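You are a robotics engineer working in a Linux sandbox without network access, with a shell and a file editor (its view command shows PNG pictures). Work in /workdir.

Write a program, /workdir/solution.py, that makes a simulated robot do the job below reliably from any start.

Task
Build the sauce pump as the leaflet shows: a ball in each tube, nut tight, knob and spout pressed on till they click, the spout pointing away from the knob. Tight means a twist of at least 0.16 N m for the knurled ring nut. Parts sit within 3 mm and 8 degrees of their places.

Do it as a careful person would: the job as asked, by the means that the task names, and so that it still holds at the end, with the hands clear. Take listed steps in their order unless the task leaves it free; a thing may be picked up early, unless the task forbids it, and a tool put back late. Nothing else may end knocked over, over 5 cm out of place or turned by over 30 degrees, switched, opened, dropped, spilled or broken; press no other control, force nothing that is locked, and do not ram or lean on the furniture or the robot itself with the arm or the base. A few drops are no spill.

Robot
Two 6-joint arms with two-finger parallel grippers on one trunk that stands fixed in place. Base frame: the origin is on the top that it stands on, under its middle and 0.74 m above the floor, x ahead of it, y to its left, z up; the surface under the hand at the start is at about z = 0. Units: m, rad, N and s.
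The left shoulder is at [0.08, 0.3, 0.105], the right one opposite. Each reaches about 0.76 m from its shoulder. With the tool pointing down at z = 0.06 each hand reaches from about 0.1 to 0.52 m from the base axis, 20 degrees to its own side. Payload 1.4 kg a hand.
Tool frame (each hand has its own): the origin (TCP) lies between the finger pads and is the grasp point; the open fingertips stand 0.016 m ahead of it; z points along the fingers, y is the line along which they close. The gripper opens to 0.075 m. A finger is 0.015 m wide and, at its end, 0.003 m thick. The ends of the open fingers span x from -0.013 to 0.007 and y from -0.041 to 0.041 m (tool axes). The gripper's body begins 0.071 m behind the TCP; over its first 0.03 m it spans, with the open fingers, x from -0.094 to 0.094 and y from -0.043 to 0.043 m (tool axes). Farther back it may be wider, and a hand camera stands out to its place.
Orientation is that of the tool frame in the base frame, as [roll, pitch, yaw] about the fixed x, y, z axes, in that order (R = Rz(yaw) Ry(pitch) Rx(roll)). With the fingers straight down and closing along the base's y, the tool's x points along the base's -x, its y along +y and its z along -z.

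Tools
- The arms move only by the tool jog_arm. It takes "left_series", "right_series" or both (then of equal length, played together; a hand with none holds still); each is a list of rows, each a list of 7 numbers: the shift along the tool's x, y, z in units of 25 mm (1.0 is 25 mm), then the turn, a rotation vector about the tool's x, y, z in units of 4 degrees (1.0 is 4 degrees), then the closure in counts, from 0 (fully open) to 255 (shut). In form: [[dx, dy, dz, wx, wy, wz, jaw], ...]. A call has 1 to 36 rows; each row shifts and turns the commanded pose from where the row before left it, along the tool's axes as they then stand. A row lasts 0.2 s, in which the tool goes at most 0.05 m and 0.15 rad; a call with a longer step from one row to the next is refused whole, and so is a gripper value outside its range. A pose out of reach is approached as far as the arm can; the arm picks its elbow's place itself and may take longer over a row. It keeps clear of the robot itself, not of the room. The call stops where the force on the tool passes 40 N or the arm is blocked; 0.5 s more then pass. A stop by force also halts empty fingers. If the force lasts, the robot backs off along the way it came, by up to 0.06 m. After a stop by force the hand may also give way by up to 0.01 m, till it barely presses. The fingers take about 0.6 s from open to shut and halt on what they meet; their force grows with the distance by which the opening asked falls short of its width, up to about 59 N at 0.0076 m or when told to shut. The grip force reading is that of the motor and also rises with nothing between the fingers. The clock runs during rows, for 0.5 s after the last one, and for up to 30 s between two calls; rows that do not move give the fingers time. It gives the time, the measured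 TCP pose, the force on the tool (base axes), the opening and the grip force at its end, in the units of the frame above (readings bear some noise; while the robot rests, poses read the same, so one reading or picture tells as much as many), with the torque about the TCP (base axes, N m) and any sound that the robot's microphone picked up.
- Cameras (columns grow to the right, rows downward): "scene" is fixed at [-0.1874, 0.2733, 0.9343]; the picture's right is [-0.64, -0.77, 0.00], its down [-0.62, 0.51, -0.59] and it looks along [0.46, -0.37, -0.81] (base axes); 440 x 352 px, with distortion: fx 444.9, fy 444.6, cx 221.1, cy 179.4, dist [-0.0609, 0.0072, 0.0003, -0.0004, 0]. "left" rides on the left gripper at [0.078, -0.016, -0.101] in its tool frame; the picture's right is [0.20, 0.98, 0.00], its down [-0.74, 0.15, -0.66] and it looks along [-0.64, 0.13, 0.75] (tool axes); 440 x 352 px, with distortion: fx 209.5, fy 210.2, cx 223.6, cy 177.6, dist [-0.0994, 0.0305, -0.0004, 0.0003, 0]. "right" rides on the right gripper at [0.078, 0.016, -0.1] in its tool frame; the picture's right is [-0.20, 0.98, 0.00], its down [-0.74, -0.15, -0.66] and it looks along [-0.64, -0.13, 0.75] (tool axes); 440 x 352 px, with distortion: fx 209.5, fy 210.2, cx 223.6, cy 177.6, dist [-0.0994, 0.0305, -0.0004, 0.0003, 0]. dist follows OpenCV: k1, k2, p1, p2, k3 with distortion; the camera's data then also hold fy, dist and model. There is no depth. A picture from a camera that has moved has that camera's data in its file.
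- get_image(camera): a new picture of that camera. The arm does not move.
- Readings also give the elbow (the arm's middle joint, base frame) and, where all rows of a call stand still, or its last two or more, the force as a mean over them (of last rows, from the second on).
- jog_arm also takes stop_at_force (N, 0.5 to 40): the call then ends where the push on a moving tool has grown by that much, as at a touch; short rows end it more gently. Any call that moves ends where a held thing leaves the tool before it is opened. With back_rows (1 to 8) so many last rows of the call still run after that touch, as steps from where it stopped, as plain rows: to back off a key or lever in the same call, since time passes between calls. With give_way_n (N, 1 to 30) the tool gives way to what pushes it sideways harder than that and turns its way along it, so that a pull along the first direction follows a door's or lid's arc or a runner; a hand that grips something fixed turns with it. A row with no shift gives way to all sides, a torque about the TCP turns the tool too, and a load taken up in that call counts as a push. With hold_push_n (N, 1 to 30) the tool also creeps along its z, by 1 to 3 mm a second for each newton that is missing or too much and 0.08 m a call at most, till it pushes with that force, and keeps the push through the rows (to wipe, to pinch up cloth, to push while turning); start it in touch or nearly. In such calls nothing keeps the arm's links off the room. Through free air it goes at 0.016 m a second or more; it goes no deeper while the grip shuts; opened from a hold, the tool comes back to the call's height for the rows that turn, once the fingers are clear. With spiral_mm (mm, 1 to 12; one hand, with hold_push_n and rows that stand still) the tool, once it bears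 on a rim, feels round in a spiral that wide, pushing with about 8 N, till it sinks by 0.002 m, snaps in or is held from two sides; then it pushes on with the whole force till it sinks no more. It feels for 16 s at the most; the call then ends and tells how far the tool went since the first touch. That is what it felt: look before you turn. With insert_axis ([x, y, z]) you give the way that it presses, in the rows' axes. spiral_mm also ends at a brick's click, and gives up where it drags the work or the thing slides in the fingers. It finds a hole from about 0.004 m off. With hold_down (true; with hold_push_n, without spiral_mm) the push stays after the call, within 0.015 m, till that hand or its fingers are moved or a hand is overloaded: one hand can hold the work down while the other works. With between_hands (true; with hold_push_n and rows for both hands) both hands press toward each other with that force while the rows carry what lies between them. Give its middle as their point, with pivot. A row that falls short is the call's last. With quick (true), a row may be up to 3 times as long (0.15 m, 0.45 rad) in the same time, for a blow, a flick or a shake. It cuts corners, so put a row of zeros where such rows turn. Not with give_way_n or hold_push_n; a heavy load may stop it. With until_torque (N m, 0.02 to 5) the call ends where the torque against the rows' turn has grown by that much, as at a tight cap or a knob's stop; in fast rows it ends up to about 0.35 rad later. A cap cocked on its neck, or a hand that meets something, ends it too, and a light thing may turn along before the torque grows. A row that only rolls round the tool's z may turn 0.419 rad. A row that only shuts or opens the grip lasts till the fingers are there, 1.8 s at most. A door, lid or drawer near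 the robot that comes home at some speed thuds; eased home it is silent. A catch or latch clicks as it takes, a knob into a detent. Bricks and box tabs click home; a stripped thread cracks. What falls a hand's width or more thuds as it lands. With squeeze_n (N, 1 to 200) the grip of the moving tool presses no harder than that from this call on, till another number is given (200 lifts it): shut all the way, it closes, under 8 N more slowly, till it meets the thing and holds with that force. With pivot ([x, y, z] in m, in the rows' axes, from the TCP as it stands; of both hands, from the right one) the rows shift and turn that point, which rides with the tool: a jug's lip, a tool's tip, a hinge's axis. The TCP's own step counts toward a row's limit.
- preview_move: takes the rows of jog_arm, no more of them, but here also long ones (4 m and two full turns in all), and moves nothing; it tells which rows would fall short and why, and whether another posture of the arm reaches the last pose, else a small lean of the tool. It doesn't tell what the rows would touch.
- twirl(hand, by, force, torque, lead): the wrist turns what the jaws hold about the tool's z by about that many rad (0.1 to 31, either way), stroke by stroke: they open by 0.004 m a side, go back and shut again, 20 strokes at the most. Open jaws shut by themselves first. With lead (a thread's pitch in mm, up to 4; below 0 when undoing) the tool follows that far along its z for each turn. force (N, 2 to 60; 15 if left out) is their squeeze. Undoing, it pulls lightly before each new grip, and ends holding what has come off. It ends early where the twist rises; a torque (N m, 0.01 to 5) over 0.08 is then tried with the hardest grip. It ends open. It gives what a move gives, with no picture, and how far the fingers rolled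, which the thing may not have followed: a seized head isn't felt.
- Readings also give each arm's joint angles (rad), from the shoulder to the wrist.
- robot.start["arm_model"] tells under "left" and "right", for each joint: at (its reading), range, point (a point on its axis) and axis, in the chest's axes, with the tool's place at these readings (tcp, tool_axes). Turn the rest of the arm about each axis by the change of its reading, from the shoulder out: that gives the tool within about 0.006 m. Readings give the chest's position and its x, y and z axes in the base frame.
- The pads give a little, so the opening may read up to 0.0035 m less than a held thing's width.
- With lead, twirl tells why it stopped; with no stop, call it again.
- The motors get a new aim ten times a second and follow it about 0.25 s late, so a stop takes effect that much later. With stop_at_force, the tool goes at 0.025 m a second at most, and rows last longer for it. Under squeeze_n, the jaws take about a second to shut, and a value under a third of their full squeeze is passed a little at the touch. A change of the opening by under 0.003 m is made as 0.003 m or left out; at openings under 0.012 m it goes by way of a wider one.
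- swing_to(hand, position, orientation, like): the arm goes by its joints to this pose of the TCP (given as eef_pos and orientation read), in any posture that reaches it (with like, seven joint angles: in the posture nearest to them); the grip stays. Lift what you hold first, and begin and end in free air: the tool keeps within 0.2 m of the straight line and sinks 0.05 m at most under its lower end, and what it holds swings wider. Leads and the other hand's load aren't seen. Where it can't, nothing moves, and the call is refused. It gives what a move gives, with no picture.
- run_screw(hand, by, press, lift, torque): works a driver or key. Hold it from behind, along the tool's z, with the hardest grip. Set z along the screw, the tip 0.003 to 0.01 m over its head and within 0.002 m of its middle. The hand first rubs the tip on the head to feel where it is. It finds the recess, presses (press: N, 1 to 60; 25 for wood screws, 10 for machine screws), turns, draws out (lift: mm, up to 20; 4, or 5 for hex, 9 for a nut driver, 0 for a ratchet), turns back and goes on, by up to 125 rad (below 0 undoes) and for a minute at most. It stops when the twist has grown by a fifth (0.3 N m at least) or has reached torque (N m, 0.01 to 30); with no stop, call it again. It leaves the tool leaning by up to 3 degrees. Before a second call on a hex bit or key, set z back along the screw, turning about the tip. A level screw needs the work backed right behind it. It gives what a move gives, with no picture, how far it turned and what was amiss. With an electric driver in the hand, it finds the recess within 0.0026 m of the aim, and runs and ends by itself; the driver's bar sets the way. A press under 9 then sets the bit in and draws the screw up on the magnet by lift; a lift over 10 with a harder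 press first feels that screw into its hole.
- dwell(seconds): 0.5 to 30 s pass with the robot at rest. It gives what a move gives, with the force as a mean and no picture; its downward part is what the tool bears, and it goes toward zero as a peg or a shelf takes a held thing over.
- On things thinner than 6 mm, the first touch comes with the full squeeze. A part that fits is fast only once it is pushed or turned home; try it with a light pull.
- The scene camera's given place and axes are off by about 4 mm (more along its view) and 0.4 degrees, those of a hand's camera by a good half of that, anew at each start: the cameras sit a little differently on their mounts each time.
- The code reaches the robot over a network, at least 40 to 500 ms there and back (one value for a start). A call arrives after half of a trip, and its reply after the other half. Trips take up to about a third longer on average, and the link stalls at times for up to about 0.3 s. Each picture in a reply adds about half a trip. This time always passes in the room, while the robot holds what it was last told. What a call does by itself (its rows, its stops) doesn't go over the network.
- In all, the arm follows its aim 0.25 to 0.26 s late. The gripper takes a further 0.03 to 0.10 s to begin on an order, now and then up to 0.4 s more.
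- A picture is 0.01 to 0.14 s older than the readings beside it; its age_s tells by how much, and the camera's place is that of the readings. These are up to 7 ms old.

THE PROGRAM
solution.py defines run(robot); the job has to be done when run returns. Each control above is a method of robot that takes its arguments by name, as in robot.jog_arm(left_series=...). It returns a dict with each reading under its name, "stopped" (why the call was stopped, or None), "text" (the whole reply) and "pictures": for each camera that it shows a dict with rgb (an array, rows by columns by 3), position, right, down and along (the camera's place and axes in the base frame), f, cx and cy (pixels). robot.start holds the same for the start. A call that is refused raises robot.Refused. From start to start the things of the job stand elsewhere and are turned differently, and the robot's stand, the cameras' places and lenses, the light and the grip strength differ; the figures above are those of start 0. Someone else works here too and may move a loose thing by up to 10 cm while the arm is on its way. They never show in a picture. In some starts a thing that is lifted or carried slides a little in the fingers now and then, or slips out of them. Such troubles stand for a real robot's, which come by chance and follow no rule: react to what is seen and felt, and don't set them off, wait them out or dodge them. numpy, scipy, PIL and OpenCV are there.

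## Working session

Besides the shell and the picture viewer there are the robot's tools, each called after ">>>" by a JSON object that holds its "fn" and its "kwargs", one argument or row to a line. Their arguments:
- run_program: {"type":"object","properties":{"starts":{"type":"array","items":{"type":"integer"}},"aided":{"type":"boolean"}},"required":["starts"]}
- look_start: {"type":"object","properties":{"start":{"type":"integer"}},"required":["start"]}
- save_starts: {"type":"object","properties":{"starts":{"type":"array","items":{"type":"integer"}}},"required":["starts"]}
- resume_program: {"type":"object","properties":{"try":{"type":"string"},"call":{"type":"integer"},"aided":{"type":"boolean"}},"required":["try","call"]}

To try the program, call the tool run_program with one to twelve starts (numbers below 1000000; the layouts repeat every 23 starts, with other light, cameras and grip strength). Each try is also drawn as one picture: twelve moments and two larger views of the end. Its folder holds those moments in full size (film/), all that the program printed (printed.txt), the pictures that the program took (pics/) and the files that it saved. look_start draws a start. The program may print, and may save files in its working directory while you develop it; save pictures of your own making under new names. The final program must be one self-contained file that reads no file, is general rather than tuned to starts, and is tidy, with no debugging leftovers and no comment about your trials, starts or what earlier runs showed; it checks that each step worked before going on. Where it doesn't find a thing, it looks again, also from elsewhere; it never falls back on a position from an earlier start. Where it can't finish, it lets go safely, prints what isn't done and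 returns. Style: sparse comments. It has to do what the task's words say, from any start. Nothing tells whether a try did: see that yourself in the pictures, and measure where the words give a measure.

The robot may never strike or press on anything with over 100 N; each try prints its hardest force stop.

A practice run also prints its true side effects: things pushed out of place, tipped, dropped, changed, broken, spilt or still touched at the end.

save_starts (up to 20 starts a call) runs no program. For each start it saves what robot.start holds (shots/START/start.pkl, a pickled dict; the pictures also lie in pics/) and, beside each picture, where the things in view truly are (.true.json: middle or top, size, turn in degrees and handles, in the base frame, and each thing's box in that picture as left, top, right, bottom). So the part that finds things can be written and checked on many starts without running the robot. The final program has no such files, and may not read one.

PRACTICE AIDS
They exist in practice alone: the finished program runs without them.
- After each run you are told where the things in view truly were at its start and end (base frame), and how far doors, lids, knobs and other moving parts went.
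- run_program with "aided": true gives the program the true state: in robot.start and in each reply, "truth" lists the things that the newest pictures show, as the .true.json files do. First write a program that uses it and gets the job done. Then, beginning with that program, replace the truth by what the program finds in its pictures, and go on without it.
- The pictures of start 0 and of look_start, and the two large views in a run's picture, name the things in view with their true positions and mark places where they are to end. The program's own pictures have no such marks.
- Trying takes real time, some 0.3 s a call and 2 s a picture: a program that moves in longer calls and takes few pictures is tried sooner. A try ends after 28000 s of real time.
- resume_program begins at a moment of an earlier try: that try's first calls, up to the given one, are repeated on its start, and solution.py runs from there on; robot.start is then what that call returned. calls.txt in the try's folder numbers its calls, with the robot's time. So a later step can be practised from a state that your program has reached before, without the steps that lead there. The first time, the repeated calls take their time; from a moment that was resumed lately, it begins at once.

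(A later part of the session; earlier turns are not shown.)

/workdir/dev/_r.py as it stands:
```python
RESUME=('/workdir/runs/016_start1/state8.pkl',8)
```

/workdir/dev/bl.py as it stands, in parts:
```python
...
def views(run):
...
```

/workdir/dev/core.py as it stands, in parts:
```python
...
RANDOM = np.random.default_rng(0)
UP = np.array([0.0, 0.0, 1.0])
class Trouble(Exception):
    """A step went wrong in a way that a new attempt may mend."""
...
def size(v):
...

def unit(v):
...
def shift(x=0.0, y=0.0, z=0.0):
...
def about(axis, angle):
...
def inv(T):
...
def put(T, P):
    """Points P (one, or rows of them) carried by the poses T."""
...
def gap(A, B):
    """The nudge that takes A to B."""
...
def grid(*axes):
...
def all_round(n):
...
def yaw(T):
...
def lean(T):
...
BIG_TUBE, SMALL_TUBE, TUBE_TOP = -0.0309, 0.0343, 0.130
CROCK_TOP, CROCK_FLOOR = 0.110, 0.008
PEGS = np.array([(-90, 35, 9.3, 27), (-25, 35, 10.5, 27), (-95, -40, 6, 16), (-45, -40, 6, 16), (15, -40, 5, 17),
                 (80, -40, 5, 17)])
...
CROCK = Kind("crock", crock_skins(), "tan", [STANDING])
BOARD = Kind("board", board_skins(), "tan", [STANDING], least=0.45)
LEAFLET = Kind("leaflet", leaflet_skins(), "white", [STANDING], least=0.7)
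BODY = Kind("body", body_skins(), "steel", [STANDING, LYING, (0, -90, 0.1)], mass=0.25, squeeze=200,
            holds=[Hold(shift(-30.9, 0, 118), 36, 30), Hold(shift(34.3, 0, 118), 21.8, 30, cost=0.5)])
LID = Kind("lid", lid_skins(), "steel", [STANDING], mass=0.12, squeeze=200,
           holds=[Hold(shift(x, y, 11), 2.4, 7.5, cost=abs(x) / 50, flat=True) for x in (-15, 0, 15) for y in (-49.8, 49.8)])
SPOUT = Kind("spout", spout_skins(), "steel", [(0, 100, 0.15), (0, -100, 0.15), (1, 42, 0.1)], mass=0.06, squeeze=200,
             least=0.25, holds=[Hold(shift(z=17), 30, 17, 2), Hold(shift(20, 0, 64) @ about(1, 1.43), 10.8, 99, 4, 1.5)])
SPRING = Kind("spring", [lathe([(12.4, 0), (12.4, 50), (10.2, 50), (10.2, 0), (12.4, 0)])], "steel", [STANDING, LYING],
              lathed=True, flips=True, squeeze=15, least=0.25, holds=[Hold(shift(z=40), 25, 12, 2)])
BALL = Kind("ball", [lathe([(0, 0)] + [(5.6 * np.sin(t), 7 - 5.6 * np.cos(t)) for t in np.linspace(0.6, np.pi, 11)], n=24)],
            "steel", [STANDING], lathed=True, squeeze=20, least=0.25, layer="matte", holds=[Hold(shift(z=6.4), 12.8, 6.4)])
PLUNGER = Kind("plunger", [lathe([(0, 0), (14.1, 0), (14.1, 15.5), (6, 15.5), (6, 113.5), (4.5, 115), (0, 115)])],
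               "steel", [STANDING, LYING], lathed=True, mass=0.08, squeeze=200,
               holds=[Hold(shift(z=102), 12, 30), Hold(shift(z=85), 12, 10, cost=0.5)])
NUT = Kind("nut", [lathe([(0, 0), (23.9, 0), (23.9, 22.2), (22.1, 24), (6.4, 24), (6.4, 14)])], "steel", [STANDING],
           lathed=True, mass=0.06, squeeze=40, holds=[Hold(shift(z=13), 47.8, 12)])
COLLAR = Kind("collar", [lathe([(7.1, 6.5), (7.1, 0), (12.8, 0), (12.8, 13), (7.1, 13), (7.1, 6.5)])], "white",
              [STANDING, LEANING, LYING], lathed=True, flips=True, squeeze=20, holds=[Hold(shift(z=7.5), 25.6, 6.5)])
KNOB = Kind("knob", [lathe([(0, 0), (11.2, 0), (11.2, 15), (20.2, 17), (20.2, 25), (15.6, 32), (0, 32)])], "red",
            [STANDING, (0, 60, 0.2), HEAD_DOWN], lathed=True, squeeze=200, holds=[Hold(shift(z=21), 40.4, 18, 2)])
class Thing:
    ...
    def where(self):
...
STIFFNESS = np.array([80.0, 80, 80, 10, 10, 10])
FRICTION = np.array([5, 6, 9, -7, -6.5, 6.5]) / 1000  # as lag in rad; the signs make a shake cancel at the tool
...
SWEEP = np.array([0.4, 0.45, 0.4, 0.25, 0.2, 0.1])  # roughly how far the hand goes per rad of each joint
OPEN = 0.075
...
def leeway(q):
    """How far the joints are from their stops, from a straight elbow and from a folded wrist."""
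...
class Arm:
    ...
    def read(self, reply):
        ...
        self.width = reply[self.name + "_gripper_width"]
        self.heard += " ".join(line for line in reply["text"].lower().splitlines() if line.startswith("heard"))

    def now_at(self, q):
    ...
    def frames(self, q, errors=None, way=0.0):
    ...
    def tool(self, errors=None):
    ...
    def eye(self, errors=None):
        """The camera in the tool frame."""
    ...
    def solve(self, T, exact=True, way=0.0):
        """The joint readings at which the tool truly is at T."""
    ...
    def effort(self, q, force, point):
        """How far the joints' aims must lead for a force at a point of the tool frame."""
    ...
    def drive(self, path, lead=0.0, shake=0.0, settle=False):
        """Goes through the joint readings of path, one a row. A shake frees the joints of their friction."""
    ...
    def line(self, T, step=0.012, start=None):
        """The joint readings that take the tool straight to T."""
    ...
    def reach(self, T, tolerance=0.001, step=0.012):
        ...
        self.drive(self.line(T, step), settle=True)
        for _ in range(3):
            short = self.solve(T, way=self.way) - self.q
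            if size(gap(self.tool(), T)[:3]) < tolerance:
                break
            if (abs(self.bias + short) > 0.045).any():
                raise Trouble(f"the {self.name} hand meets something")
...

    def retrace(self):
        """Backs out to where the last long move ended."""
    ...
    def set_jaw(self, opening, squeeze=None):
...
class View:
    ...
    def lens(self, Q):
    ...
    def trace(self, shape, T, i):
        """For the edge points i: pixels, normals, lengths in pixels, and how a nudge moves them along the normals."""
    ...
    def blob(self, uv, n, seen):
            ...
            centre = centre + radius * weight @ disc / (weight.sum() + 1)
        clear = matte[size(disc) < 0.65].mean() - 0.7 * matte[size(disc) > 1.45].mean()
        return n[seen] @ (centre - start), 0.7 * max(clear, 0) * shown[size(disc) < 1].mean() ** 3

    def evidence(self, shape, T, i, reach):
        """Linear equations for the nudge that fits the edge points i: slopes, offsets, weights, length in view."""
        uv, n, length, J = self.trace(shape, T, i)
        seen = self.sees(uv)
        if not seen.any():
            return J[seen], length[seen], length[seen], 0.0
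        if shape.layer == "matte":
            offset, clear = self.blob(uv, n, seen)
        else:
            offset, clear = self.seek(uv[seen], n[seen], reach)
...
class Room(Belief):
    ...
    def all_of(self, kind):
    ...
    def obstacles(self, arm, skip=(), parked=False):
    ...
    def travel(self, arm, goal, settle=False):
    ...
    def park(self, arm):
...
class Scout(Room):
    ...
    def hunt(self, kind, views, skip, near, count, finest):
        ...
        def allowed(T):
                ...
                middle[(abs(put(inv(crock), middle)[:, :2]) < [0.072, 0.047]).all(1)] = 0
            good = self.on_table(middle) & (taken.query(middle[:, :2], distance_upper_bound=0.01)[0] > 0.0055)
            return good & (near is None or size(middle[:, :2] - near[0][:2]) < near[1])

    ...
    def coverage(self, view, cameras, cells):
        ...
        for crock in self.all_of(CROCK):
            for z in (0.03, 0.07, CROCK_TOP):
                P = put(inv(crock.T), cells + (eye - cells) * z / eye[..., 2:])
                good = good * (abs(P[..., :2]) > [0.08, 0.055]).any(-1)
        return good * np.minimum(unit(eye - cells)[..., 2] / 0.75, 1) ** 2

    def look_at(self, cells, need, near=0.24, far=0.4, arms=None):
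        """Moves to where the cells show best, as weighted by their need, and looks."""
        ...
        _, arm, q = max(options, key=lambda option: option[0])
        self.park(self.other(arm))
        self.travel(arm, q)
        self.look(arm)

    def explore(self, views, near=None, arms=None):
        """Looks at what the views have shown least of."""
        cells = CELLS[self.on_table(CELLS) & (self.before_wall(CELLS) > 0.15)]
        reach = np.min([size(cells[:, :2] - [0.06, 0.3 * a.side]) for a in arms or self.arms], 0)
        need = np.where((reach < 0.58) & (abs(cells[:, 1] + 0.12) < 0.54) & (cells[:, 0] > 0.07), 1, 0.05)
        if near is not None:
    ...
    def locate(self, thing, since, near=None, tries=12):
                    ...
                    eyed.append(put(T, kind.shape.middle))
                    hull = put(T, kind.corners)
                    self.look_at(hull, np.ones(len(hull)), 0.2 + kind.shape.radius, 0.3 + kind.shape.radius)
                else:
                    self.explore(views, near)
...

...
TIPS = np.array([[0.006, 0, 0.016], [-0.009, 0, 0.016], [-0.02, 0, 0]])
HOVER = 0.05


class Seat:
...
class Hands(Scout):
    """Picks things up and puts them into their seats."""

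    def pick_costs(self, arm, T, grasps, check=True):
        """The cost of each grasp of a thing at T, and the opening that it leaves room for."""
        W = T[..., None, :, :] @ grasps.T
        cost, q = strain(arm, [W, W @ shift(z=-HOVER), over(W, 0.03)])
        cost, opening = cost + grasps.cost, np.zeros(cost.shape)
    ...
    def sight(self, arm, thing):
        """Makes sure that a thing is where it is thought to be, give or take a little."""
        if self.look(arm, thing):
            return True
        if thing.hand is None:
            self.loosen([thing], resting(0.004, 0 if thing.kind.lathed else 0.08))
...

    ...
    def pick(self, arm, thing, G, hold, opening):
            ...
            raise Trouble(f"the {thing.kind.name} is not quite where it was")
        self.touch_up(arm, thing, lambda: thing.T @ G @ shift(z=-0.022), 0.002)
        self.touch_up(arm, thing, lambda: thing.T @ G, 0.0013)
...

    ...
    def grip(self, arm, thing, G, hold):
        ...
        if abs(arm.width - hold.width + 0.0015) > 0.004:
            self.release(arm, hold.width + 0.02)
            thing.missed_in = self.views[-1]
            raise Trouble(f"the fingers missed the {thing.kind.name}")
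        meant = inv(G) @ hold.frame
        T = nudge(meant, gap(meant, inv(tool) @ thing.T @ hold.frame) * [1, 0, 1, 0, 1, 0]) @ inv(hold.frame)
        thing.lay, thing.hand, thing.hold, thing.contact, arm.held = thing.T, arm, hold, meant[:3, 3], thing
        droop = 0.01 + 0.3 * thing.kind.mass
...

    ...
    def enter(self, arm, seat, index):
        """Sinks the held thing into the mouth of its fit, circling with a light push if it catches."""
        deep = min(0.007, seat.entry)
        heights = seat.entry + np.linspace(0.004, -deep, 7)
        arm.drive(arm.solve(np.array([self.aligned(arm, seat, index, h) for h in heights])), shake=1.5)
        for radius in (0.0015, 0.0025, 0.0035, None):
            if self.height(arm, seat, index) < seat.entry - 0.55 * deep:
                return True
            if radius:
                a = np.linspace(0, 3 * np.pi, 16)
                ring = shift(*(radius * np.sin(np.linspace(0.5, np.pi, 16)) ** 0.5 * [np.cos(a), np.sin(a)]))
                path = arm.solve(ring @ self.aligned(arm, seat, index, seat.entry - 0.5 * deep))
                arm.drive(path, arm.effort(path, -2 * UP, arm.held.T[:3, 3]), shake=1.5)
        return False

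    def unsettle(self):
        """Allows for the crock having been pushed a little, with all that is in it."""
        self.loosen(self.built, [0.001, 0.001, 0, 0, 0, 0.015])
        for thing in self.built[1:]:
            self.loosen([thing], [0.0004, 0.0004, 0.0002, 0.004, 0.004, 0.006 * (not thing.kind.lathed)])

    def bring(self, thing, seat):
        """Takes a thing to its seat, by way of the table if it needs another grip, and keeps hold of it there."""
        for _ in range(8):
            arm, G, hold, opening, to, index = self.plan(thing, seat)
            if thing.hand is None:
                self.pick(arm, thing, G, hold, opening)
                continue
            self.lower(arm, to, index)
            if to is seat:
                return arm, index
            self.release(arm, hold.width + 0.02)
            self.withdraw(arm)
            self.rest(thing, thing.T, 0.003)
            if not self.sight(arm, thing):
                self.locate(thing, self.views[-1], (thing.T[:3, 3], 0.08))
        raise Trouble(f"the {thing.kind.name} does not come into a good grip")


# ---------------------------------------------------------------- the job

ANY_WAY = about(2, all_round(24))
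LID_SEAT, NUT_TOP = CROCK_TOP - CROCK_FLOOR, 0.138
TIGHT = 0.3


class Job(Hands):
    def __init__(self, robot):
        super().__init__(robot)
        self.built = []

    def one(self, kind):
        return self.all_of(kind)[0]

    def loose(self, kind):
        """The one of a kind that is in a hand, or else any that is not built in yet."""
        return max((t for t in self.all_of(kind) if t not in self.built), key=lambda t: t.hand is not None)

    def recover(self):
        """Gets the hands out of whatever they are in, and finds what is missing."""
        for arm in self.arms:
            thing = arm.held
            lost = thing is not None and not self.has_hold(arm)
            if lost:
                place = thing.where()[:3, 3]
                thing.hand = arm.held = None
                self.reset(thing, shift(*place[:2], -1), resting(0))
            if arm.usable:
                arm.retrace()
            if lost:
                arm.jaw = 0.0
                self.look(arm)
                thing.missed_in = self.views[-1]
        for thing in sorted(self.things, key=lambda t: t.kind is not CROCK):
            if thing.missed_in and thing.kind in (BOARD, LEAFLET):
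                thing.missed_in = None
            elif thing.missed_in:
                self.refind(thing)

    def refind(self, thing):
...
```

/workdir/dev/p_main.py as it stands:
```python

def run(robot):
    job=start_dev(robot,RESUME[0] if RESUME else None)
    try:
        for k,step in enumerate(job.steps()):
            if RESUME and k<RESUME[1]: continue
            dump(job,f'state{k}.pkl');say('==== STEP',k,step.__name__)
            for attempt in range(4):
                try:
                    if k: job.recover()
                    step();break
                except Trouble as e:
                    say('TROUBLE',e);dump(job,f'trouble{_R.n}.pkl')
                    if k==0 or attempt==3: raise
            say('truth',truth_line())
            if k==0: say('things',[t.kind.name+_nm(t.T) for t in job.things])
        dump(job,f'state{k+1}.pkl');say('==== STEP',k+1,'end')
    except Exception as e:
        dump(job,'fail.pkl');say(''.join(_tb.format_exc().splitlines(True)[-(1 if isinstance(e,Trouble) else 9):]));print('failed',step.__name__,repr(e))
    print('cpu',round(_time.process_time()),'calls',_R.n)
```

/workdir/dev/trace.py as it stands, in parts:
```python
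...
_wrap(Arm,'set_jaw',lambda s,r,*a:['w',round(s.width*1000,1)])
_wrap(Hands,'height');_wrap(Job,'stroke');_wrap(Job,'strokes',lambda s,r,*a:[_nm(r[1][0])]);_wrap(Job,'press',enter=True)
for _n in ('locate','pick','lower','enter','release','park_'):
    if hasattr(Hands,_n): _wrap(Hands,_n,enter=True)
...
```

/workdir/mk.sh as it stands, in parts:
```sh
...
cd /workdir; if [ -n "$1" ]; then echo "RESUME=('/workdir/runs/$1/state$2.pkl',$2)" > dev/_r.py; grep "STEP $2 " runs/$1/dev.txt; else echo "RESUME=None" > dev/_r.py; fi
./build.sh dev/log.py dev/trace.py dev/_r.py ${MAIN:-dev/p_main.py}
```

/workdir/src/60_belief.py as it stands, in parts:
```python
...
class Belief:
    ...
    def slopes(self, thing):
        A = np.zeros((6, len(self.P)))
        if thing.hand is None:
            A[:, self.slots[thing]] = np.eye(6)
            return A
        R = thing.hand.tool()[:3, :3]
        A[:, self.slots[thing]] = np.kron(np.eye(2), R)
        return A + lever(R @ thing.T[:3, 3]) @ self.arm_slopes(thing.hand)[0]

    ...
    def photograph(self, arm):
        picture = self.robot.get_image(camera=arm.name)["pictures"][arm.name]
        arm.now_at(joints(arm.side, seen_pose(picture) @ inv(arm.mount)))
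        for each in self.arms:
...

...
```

```bash
cd /workdir; cp -r src /tmp/src_019; PYTHONPATH=dev python - <<'E'
from ed import *
f='src/50_view.py'
sub(f,'''        clear = matte[size(disc) < 0.65].mean() - 0.7 * matte[size(disc) > 1.45].mean()
        return n[seen] @ (centre - start), 0.7 * max(clear, 0) * shown[size(disc) < 1].mean() ** 3
''','''        clear = matte[size(disc) < 0.65].mean() - 0.7 * matte[size(disc) > 1.45].mean()
        clear = 0.7 * max(clear, 0) * shown[size(disc) < 1].mean() ** 3 * min(self.glint(centre, radius) / 0.25, 1)
        if clear < 0.3 and self.glint(start, radius) > 0.3:
            return np.zeros(seen.sum()), 0.2  # something is there, but in a shadow
        return n[seen] @ (centre - start), clear

    def glint(self, centre, radius):
        """How much the brightest small spot within a circle outshines what is round it."""
        patch = cv2.getRectSubPix(self.rgb[..., 1], (33, 33), tuple(np.clip(centre, 0, 2 * self.c).tolist()))
        spots = cv2.morphologyEx(cv2.GaussianBlur(np.log(patch + np.float32(12)), (0, 0), 0.6), cv2.MORPH_TOPHAT, np.ones((5, 5)))
        return spots.ravel()[size(grid(*[np.arange(-16, 17)] * 2)) < 0.9 * radius + 1].max()
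''')
f='src/80_find.py'
sub(f,'''            good = self.on_table(middle) &''','''            for board in boards * (kind is BALL):
                middle[(size(put(inv(board), middle)[:, None, :2] * 1000 - PEGS[:, :2]) < PEGS[:, 2] + 4).any(1)] = 0
            good = self.on_table(middle) &''')
sub(f,'''        self.park(self.other(arm))
        self.travel(arm, q)
        self.look(arm)
''','''        self.park(self.other(arm))
        self.travel(arm, q)
        return self.look(arm, focus)

    def look_over(self, thing, T):
        """Looks from a new side at the place of a thing at T."""
        corners, radius = put(T, thing.kind.corners), thing.kind.shape.radius
        return self.look_at(corners, np.ones(len(corners)), 0.2 + radius, 0.3 + radius, focus=thing)
''')
sub(f,"near=0.24, far=0.4, arms=None):","near=0.24, far=0.4, arms=None, focus=None):")
sub(f,'''                    hull = put(T, kind.corners)
                    self.look_at(hull, np.ones(len(hull)), 0.2 + kind.shape.radius, 0.3 + kind.shape.radius)
''','''                    self.look_over(thing, T)
''')
sub(f,'''            for z in (0.03, 0.07, CROCK_TOP):
                P = put(inv(crock.T), cells + (eye - cells) * z / eye[..., 2:])
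                good = good * (abs(P[..., :2]) > [0.08, 0.055]).any(-1)
''','''            for z in (0.03, 0.07, CROCK_TOP):
                P = put(inv(crock.T), cells + (eye - cells) * z / eye[..., 2:])
                good = good * ((abs(P[..., :2]) > [0.08, 0.055]).any(-1) | (cells[:, 2] > 0.1))
''')
f='src/40_arm.py'
sub(f,'''        self.heard += " ".join(line for line in reply["text"].lower().splitlines() if line.startswith("heard"))
''','''        self.listen(reply)

    def listen(self, reply):
        self.heard += " ".join(line for line in reply["text"].splitlines() if line.startswith("heard"))
''')
sub(f,"            if (abs(self.bias + short) > 0.045).any():","            if size(gap(self.frames(self.q)[3], self.frames(self.q + self.bias + short)[3])[:3]) > 0.02:")
f='src/60_belief.py'
sub(f,'''        picture = self.robot.get_image(camera=arm.name)["pictures"][arm.name]
''','''        reply = self.robot.get_image(camera=arm.name)
        picture = reply["pictures"][arm.name]
        arm.listen(reply)
''')
f='src/85_hands.py'
sub(f,'''            self.look(arm, thing)
            thing.missed_in = None
''','''            if thing.hand is None:
                self.look(arm, thing)
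                thing.missed_in = None
            else:
                self.check_hold(arm)
''')
cut(f,'        for _ in range(3):\n            self.touch_up(arm, arm.held, lambda: self.aligned(arm, seat, index, seat.entry + 0.005)','    def unsettle(self):','''        deep = min(0.007, seat.entry)
        for _ in range(3):
            self.touch_up(arm, arm.held, lambda: self.aligned(arm, seat, index, seat.entry + 0.005), seat.tolerance)
            if not deep or self.sink(arm, seat, index, seat.entry - deep, 0.003):
                break
            arm.drive(arm.line(self.aligned(arm, seat, index, seat.entry + 0.008), 0.005))
            self.unsettle()
        else:
            raise Trouble(f"the {arm.held.kind.name} does not go in")
        if not self.sink(arm, seat, index, 0, 0.006):
            self.unsettle()
            raise Trouble(f"the {arm.held.kind.name} sticks")

    def height(self, arm, seat, index):
        return arm.held.where()[2, 3] - seat.poses()[index][2, 3]

    def sink(self, arm, seat, index, to, slack):
        """Lets the held thing down to a height over its seat, circling with a light push where it catches."""
        for radius in (0.0015, 0.0025, 0.0035, None):
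            left = self.height(arm, seat, index)
            while left > to + 0.001:
                heights = np.linspace(left, max(to, left - 0.016), 7)[1:]
                arm.drive(arm.solve(np.array([self.aligned(arm, seat, index, h) for h in heights])), shake=1.5)
                left = self.height(arm, seat, index)
                if heights[-1] == to or left > heights[-1] + 0.007:
                    break
            if left < to + slack:
                return True
            if radius and seat.entry:
                a = np.linspace(0, 3 * np.pi, 16)
                ring = shift(*(radius * np.sin(np.linspace(0.5, np.pi, 16)) ** 0.5 * [np.cos(a), np.sin(a)]))
                path = arm.solve(ring @ self.aligned(arm, seat, index, left - 0.002))
                arm.drive(path, arm.effort(path, -2 * UP, arm.held.T[:3, 3]), shake=1.5)
        return False

''')
sub(f,'''        raise Trouble(f"the {thing.kind.name} does not come into a good grip")
''','''        raise Trouble(f"the {thing.kind.name} does not come into a good grip")

    def put_down(self, arm):
        thing = arm.held
        spare = self.spare_places(thing)[0]
        cost, index, _ = self.best_place(arm, thing, spare, inv(thing.T)[None], np.array([thing.hold.width]), 0, 0.015)
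        if not np.isfinite(cost):
            raise Trouble(f"there is no room for the {thing.kind.name}")
        self.lower(arm, spare, index)
        self.leave(arm)

    def leave(self, arm):
        """Lets go of a thing that has been set on the table."""
        thing = arm.held
        self.release(arm, thing.hold.width + 0.02)
        self.withdraw(arm)
        self.rest(thing, thing.T, 0.003)
        if not self.sight(arm, thing):
            thing.missed_in = self.views[-1]

    def round_grip(self, thing, centre, width, turns):
        """The best arm, and its tool's poses about a point, to grip an upright thing and turn it through these angles."""
        a = grid(all_round(48), np.radians(np.arange(-60, 61, 6)))
        G = about(2, a[:, :1] + turns) @ about(1, np.pi + a[:, 1:]) @ shift(0.002)
        W, options = shift(*centre) @ G, []
        for arm in (each for each in self.arms if each.usable):
            with_it, without = (self.obstacles(arm, skip, parked=True) for skip in ([], [thing]))
            cost, q = strain(arm, [W, W @ shift(z=-0.02)])
            smooth = (abs(np.diff(q[0], axis=1)) < 0.5).all((1, 2))
            cost = np.where(smooth, cost.mean(1) + 3 * abs(a[:, 1]), np.inf)
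            i = np.argsort(cost)[:min(np.isfinite(cost).sum(), 400)]
            if len(i):
                room = np.minimum(*(with_it(arm.solve(T), width + 0.014) for T in (W[i, 0], W[i, 0] @ shift(z=-0.02))))
                for k in i[room > 0.001][:40]:
                    room = without(arm.solve(W[k]), width + 0.014).min()
                    if room > 0.001:
                        options.append((cost[k] + 0.002 / room, arm, G[k]))
        return min(options, key=lambda option: option[0], default=(0, None, None))[1:]

    def come_over(self, arm, thing, T, opening):
        self.park(self.other(arm))
        arm.jaw, planned = 255 * (1 - opening / OPEN), thing.T
        self.travel(arm, arm.solve(T))
        if self.sight(arm, thing) is False:
            thing.missed_in = self.views[-1]
        self.watch(planned[:3, 3])
        if size(gap(planned, thing.T)[:3]) > 0.008:
            raise Trouble(f"the {thing.kind.name} is not quite where it was")

    def swivel(self, arm, angle):
        """Turns the held thing about its upright axis."""
        axis, turns = shift(*arm.held.where()[:3, 3]), np.linspace(0, angle, int(abs(angle) / 0.07) + 2)[1:]
        path = arm.solve(axis @ about(2, turns) @ inv(axis) @ arm.frames(arm.goal)[3])
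        if (leeway(path) < -0.02).any():
            raise Trouble(f"the {arm.name} arm does not reach")
        arm.drive(path, shake=1.0)

    def stroke(self, arm, path):
        """Turns along the path, pressing lightly. Tells whether the twist has twice been high, and how far it got."""
        lead, done, twists = arm.effort(path, -5 * UP, np.zeros(3)), 0, [0.0, 0.0]
        while done < len(path) - 1 and min(twists[-2:]) <= TIGHT:
            part = slice(done + 1, done + (2 if twists[-1] > 0.18 else 4))
            arm.drive(path[part], lead[part])
            done += len(path[part])
            twists.append(STIFFNESS[5] * (-arm.side * (arm.aim - lead[done] - arm.q)[5] - FRICTION[5]))
        arm.drive(arm.q)
        return min(twists[-2:]) > TIGHT, done

    def clicked(self):
        return any(sound in arm.heard for arm in self.arms for sound in ("snap", "click"))

    def press(self, arm):
        """Pushes the held thing straight down, ever harder, till it clicks."""
        start, point, force = arm.frames(arm.goal)[3], arm.held.T[:3, 3], 0
        while force < 38 and not self.clicked():
            force += 3
            path = arm.solve(over(start, np.full(4, put(arm.tool(), point)[2] - put(start, point)[2])))
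            arm.drive(path, arm.effort(path, -force * UP, point), shake=1.0)
        path = np.linspace(arm.goal, arm.solve(over(start, -0.002)), 6)
        arm.drive(path, arm.effort(path, np.outer(np.linspace(-force, 0, 6), UP), point))
''')
sub(f,'''            self.release(arm, hold.width + 0.02)
            self.withdraw(arm)
            self.rest(thing, thing.T, 0.003)
            if not self.sight(arm, thing):
                self.locate(thing, self.views[-1], (thing.T[:3, 3], 0.08))
''','''            self.leave(arm)
            self.watch(thing.T[:3, 3])
''')
cut(f,'''        self.park(self.other(arm))
        arm.jaw, planned = 255 * (1 - opening / OPEN), thing.T
        self.travel(arm, arm.solve(thing.T @ G @ shift(z=-HOVER)))''','        self.touch_up(arm, thing, lambda: thing.T @ G @ shift(z=-0.022)','''        self.come_over(arm, thing, thing.T @ G @ shift(z=-HOVER), opening)
''')
sub(f,"        if self.sight(arm, thing) is False:","        there = self.sight(arm, thing)\n        if there is False or not (there or thing in self.built):")
sub(f,"HOVER = 0.05\n","HOVER = 0.05\nTIGHT = 0.38  # N m at the wrist; well over what is asked, since the reading is rough\n")
sub(f,'''    """Picks things up and puts them into their seats."""
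''','''    """Picks things up and puts them into their seats."""

    def __init__(self, robot):
        super().__init__(robot)
        self.built = []
''')
open('/workdir/src/90_job.py','w').write('''# ---------------------------------------------------------------- the job

ANY_WAY = about(2, all_round(24))
# Where the parts' feet come to rest, above that of the body.
BALL_SEAT, SPRING_SEAT, PLUNGER_SEAT, LID_SEAT = 0.016, 0.032, 0.082, CROCK_TOP - CROCK_FLOOR
NUT_START, NUT_SEAT, COLLAR_SEAT, KNOB_SEAT, SPOUT_SEAT = 0.123, 0.114, 0.138, 0.186, 0.113
ROD_TOP = PLUNGER_SEAT + 0.115


class Job(Hands):
    def one(self, kind):
        return self.all_of(kind)[0]

    def loose(self, kind):
        """The one of a kind that is in a hand, or else any that is not built in yet."""
        return max((t for t in self.all_of(kind) if t not in self.built), key=lambda t: t.hand is not None)

    def recover(self):
        """Gets the hands out of whatever they are in, and finds what is missing."""
        for arm in self.arms:
            thing = arm.held
            lost = thing is not None and not self.has_hold(arm)
            if lost:
                place = thing.where()[:3, 3]
                thing.hand = arm.held = None
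                self.reset(thing, shift(*place[:2], -1), resting(0))
            if arm.usable:
                arm.retrace()
            if lost:
                arm.jaw = 0.0
                self.look(arm)
                thing.missed_in = self.views[-1]
        for thing in sorted(self.things, key=lambda t: t.kind is not CROCK):
            if thing.missed_in and thing.kind in (BOARD, LEAFLET):
                thing.missed_in = None
            elif thing.missed_in:
                self.refind(thing)

    def refind(self, thing):
        if thing in self.built[1:]:
            thing.missed_in = None
            return self.unsettle()
        since = thing.missed_in
        with contextlib.suppress(Trouble):
            if thing.T[2, 3] > -0.5 and self.look_over(thing, thing.T):
                return
        riders, before = self.built[1:] if thing.kind is CROCK else [], thing.T
        self.things = [t for t in self.things if t not in riders]
        try:
            self.locate(thing, since, (thing.T[:3, 3], 0.13))
        finally:
            self.things += riders
        if thing.kind is CROCK:
            thing.T = thing.T @ about(2, np.pi * (before[:3, 0] @ thing.T[:3, 0] < 0))
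            for rider in riders:
                rider.missed_in = None
                self.reset(rider, thing.T @ inv(before) @ rider.T, resting(0.003, 0.03 * (not rider.kind.lathed)))

    def fit_in(self, thing, seat, spare):
        arm, index = self.bring(thing, seat)
        self.release(arm, thing.hold.width + spare)
        self.withdraw(arm)
        self.unsettle()
        return arm, index

    def build_in(self, thing, seat, drop=0.001, spare=0.012):
        """Puts a thing into its seat, where it is to sink by drop once it is let go, and sees that it has."""
        arm, index = self.fit_in(thing, seat, spare)
        T, turn = over(seat.poses()[index], -drop), 0.05 * (not thing.kind.lathed)
        self.reset(thing, T, [0.0015, 0.0015, 0.001, 0.01, 0.01, turn])
        verdicts = [self.look(arm, thing)]
        while not verdicts[-1] and len(verdicts) < 3:
            verdicts.append(self.look_over(thing, T))
        if not verdicts[-1]:
            self.loosen([thing], [0.002, 0.002, 0.008, 0.1, 0.1, 3 * turn], put(T, thing.kind.shape.middle))
            verdicts.append(self.observe(self.views[-1], [thing], sure=True).get(thing))
        off = gap(T, thing.T)
        if verdicts[-1]:
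            thing.missed_in = None
        if thing.missed_in or abs(off[2]) > 0.004 or size(off[:2]) > 0.004 or lean(thing.T) > 0.1:
            raise Trouble(f"the {thing.kind.name} is not in its place")
        self.built.append(thing)

    def on_body(self, x, z, entry, turns=ANY_WAY, **options):
        """A seat at x and z of the body, whose fit begins at the height entry."""
        return Seat(self.one(BODY), shift(x, 0, z) @ turns, entry - z, **options)

    def body(self):
        crock = self.one(CROCK)
        self.built = [crock]
        T = shift(z=CROCK_FLOOR) @ about(2, np.array([0, np.pi]))
        outward = (crock.T @ T)[:, :2, 0] @ unit(crock.T[:2, 3] - [0.06, -0.3])
        self.build_in(self.one(BODY), Seat(crock, T, 0.025, LID_SEAT, 0.5 * (1 - outward), tolerance=0.0012), 0)

    def peer(self, mouth):
        """Looks straight down into a tube."""
        options = []
        for arm in (each for each in self.arms if each.usable):
            cameras = self.outlooks(arm, mouth[None], 0.15, 0.2, 20000)[1]
            cameras[:, :3, 3] = mouth + np.outer(RANDOM.uniform(0.12, 0.2, len(cameras)), UP)
            uv = arm.first_view.lens(put(inv(cameras), mouth))
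            cameras = cameras[(abs(uv - [220, 95]) < [160, 60]).all(1)]
            q = arm.solve(cameras @ inv(arm.eye()))
            q = q[leeway(q) > 0.05]
            q = q[np.argsort(size((q - arm.q) * SWEEP))]
            i = self.first_clear(arm, q, 0.015)
            if i is not None:
                options.append((size((q[i] - arm.q) * SWEEP) + arm.parked, arm, q[i]))
        if options:
            _, arm, q = min(options, key=lambda option: option[0])
            self.park(self.other(arm))
            self.travel(arm, q, settle=True)
            self.look(arm)

    def drop_in(self, kind, x, z):
        thing = self.loose(kind)
        self.fit_in(thing, self.on_body(x, z, TUBE_TOP, tolerance=0.0013), 0.008)
        self.things.remove(thing)
        self.peer(put(self.one(BODY).T, np.array([x, 0, TUBE_TOP])))

    def first_ball(self):
        self.drop_in(BALL, BIG_TUBE, TUBE_TOP)

    def second_ball(self):
        self.drop_in(BALL, SMALL_TUBE, TUBE_TOP)

    def spring(self):
        self.drop_in(SPRING, BIG_TUBE, TUBE_TOP - 0.025)

    def plunger(self):
        self.build_in(self.one(PLUNGER), self.on_body(BIG_TUBE, PLUNGER_SEAT + 0.006, TUBE_TOP), 0.006)

    def lid(self):
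        self.build_in(self.one(LID), self.on_body(0, LID_SEAT + 0.001, TUBE_TOP, np.eye(4)[None], clear=ROD_TOP - LID_SEAT))

    def nut(self):
        z = NUT_START + 0.004
        seat = self.on_body(BIG_TUBE, z, ROD_TOP - 0.014, clear=ROD_TOP - z, guide=self.one(PLUNGER))
        self.build_in(self.one(NUT), seat, 0.004)

    def tighten(self):
        nut, body = self.one(NUT), self.one(BODY)

        def centre():
            return np.r_[put(body.T, np.array([BIG_TUBE, 0, TUBE_TOP]))[:2], nut.T[2, 3] + 0.025]

        for span in (90, 45):
            arm, G = self.round_grip(nut, centre(), 0.048, -np.radians(np.arange(0, span + 1, 7.5)))
            if arm:
                break
        else:
            raise Trouble("no hand can turn the nut")
        self.come_over(arm, nut, shift(*centre()) @ G[0] @ shift(z=-0.02), 0.062)
        for _ in range(1800 // span):
            self.touch_up(arm, nut, lambda: shift(*centre()) @ G[0], 0.0015)
            try:
                arm.set_jaw(0, 30)
                if abs(arm.width - 0.046) > 0.004:
                    raise Trouble("the fingers missed the nut")
                tight, done = self.stroke(arm, arm.solve(shift(*centre()) @ G))
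            finally:
                arm.trail = []
                arm.set_jaw(0.062)
                self.unsettle()
                self.loosen([nut], [0, 0, 0.001, 0, 0, 0])
            if tight:
                break
            arm.drive(arm.solve(shift(*centre()) @ G[done::-2]))
        self.withdraw(arm)
        self.sight(arm, nut)
        if not tight or nut.T[2, 3] - body.T[2, 3] > (NUT_START + NUT_SEAT) / 2:
            raise Trouble("the nut does not come down tight")

    def collar(self):
        z = COLLAR_SEAT + 0.013 * sum(t.kind is COLLAR for t in self.built)
        self.build_in(self.loose(COLLAR), self.on_body(BIG_TUBE, z + 0.003, ROD_TOP, guide=self.one(PLUNGER)), 0.003, 0.01)

    def hush(self):
        for arm in self.arms:
            arm.heard = ""

    def knob(self):
        self.hush()
        self.build_in(self.one(KNOB), self.on_body(BIG_TUBE, KNOB_SEAT + 0.001, ROD_TOP, guide=self.one(PLUNGER)))

    def spout(self):
        self.hush()
        turns = np.radians(np.arange(-130, 131, 10))
        seat = self.on_body(SMALL_TUBE, SPOUT_SEAT + 0.001, TUBE_TOP, about(2, turns), cost=0.3 * abs(turns))
        self.build_in(self.one(SPOUT), seat, spare=0.01)

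    def push_home(self, thing):
        """Turns a thing that sits loosely on its post to the way the body points, if it has a way, and presses it on."""
        hold = thing.kind.holds[0]

        def lack():
            return 0.0 if thing.kind.lathed else float(yaw(inv(thing.where()) @ self.one(BODY).T))

        def centre():
            return put(thing.T, hold.frame[:3, 3])

        for _ in range(8):
            if self.clicked() and abs(lack()) < 0.07:
                return
            for turn in lack() * np.array([1, 0.6, 0.3]):
                arm, G = self.round_grip(thing, centre(), hold.width, np.linspace(0, turn, int(abs(turn) / 0.15) + 2))
                if arm:
                    break
            else:
                raise Trouble(f"no hand can grip the {thing.kind.name} in its place")
            self.come_over(arm, thing, shift(*centre()) @ G[0] @ shift(z=-0.02), hold.width + 0.014)
            self.touch_up(arm, thing, lambda: shift(*centre()) @ G[0], 0.001)
            try:
                self.grip(arm, thing, inv(thing.T) @ shift(*centre()) @ G[0], hold)
                self.swivel(arm, turn)
                self.check_hold(arm)
                if abs(lack()) < 0.2:
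                    self.swivel(arm, lack())
                    self.press(arm)
            finally:
                self.release(arm, hold.width + 0.014)
                self.withdraw(arm)
            self.unsettle()
            self.sight(arm, thing)
        raise Trouble(f"the {thing.kind.name} does not click on as it should")

    def clear_hands(self):
        for arm in self.arms:
            if arm.held is not None:
                self.put_down(arm)
            self.park(arm)

    def steps(self):
        return [("finding the parts", self.survey), ("body in the crock", self.body),
                ("ball in the big tube", self.first_ball), ("ball in the small tube", self.second_ball),
                ("spring", self.spring), ("plunger", self.plunger), ("lid", self.lid), ("nut on", self.nut),
                ("nut tight", self.tighten), ("first collar", self.collar), ("second collar", self.collar),
                ("knob on", self.knob), ("knob clicked", lambda: self.push_home(self.one(KNOB))),
                ("spout on", self.spout), ("spout turned and clicked", lambda: self.push_home(self.one(SPOUT))),
                ("hands clear", self.clear_hands)]

    def attempt(self, step, times=6):
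        """Tries a step till it works. Returns what went wrong last if it never does."""
        for _ in range(times):
            try:
                self.recover()
                return step()
            except (Trouble, self.robot.Refused, ArithmeticError, LookupError, ValueError) as error:
                trouble = error
        return trouble


def run(robot):
    job = Job(robot)
    steps = job.steps()
    for k, (_, step) in enumerate(steps):
        trouble = job.attempt(step)
        if trouble:
            print(f"Stopped: {trouble}. Not done: {', '.join(name for name, _ in steps[k:-1]) or 'hands clear'}.")
            job.things = [thing for thing in job.things if not thing.missed_in or thing in job.built]
            job.attempt(job.clear_hands, 3)
            return
    print("The pump is built.")
''')
open('/workdir/dev/p_main.py','w').write('''
def run(robot):
    job=start_dev(robot,RESUME[0] if RESUME else None)
    try:
        for k,(name,step) in enumerate(job.steps()):
            if RESUME and k<RESUME[1]: continue
            dump(job,f'state{k}.pkl');say('==== STEP',k,name)
            for attempt in range(6):
                try:
                    job.recover();step();break
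                except Trouble as e:
                    say('TROUBLE',e);dump(job,f'trouble{_R.n}.pkl')
                    if k==0 or attempt==5: raise
            say('truth',truth_line())
            if k==0: say('things',[t.kind.name+_nm(t.T) for t in job.things])
        dump(job,f'state{k+1}.pkl');say('==== STEP',k+1,'end')
    except Exception as e:
        dump(job,'fail.pkl');say(''.join(_tb.format_exc().splitlines(True)[-(1 if isinstance(e,Trouble) else 9):]));print('failed',name,repr(e))
    print('cpu',round(_time.process_time()),'calls',_R.n)
''')
f='dev/trace.py'
sub(f,"""_wrap(Hands,'height');_wrap(Job,'stroke');_wrap(Job,'strokes',lambda s,r,*a:[_nm(r[1][0])]);_wrap(Job,'press',enter=True)""","""_wrap(Hands,'height');_wrap(Hands,'stroke');_wrap(Hands,'round_grip',lambda s,r,*a:[_nm(r[1][0]),len(r[1])] if r[0] else []);_wrap(Hands,'swivel');_wrap(Job,'peer',enter=True);_wrap(Scout,'look_over',enter=True)""")
sub(f,"'lower','enter','release','park_'","'lower','sink','release','press'")
E
./mk.sh; cat dev/pl.py; python -m pyflakes dev/core.py 2>&1 | head
```

```text
"""offline dry run of the job with the truth in place of pictures"""
from rp import *
from fake import Fake
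import sys,time,traceback
class J(Job):
    def look(s,arm,focus=None): s.views.append(None);return True
    def sight(s,arm,t): return True
    def grip(s,arm,thing,G,hold):
        arm.jaw=255*(1-hold.width/OPEN);arm.width=hold.width;thing.lay,thing.hand,thing.hold,thing.contact,arm.held=thing.T,arm,hold,np.zeros(3),thing;thing.T=inv(G)
    def has_hold(s,arm): return True
    def height(s,*a): return 0
    def touch_up(s,arm,thing,goal,tol): arm.drive(arm.line(goal()))
    def plan(s,thing,seat):
        r=Job.plan(s,thing,seat)
        if thing.hand is None: s.note.append(f"{r[0].name[0]}{180-np.degrees(lean(r[4].poses()[r[5]]@r[1])):.0f}"+('' if r[4] is seat else '~'))
        return r
def setup(n):
    j=J(Fake(n));j.rim=ConvexHull([[-.05,-.8],[.75,-.8],[.75,.55],[-.05,.55]]).equations;j.note=[]
    for a in j.arms: a.usable=True;a.errors[:]=0;a.sag=lambda q:0;a.drive=(lambda a:lambda path,*x,**k:(setattr(a,'goal',np.atleast_2d(path)[-1]),setattr(a,'q',a.goal)))(a);a.set_jaw=(lambda a:lambda o,s=None:(setattr(a,'width',o),setattr(a,'jaw',255*(1-o/OPEN))))(a);a.aim_known=True
    tr=alltruth(n)
    try: tr=tr+[o for o in pickle.load(open('/workdir/dev/extra.pkl','rb'))[n%23] if not any(p['name']==o['name'] and size(np.subtract(p['centre'],o['centre']))<.004 for p in tr)]
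    except Exception: pass
    for o in tr:
        k=KINDS.get(o['name'])
        if k is None: continue
        T=tpose(o)
        if k is BALL: T=shift(*o['centre'][:2],.01*(o['centre'][2]>.012))
        elif o['tilt']>3:
            R=about(2,np.radians(o['yaw']))@about(*((1,np.radians(o['tilt'])) if k is not SPOUT or o['tilt']<60 else (0,np.radians(o['tilt']))))
            T=shift(*(o['centre']-put(R,k.shape.middle)))@R;T=over(T,max(0,-put(T,k.corners)[:,2].min()))
        j.add(k,T,resting(.001))
    if not j.all_of(LEAFLET): j.add(LEAFLET,shift(.637,-.093)@about(2,np.radians(-75)),resting(.001))
    return j
if __name__=='__main__':
  for n in map(int,sys.argv[1:]):
    j=setup(n);t0=time.time();out=[]
    for step in j.steps()[1:]:
        j.note=[]
        try: step()
        except Trouble as e:
            j.note.append('!'+str(e)[4:])
            for a in j.arms:
                if a.held: j.things.remove(a.held);a.held=None
                a.goal=a.q=j.stance(a,0);a.parked=True
        except (ValueError,IndexError) as e: j.note.append('?'+(str(e)[:30] if 'empty' not in str(e) else ''))
        if step.__name__=='plunger' and j.all_of(PLUNGER): j.one(PLUNGER).T=j.one(BODY).T@shift(BIG_TUBE,0,.075)
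        out.append(step.__name__[:3]+':'+','.join(j.note))
    print(n,' '.join(out),round(time.time()-t0),flush=True)
python3.13: No module named pyflakes
```

```bash
cd /workdir && ls && wc -l src/* && cat build.sh mk.sh
```

```text
build.sh
dev
mk.sh
pics
runs
shots
solution.py
src
start0
v
   114 src/10_geometry.py
   101 src/20_shapes.py
   123 src/30_parts.py
   265 src/40_arm.py
   261 src/50_view.py
   181 src/60_belief.py
   146 src/70_room.py
   376 src/80_find.py
   380 src/85_hands.py
   263 src/90_job.py
  2210 total
#!/bin/bash
# build.sh [dev files...]: concatenates src into solution.py (and dev/core.py for offline use)
cd /workdir; cat src/*.py > dev/core.py; cat dev/core.py "$@" > solution.py
#!/bin/bash
# mk.sh [run-folder step]: dev build, optionally resuming from a saved state
cd /workdir; if [ -n "$1" ]; then echo "RESUME=('/workdir/runs/$1/state$2.pkl',$2)" > dev/_r.py; grep "STEP $2 " runs/$1/dev.txt; else echo "RESUME=None" > dev/_r.py; fi
./build.sh dev/log.py dev/trace.py dev/_r.py ${MAIN:-dev/p_main.py}
```

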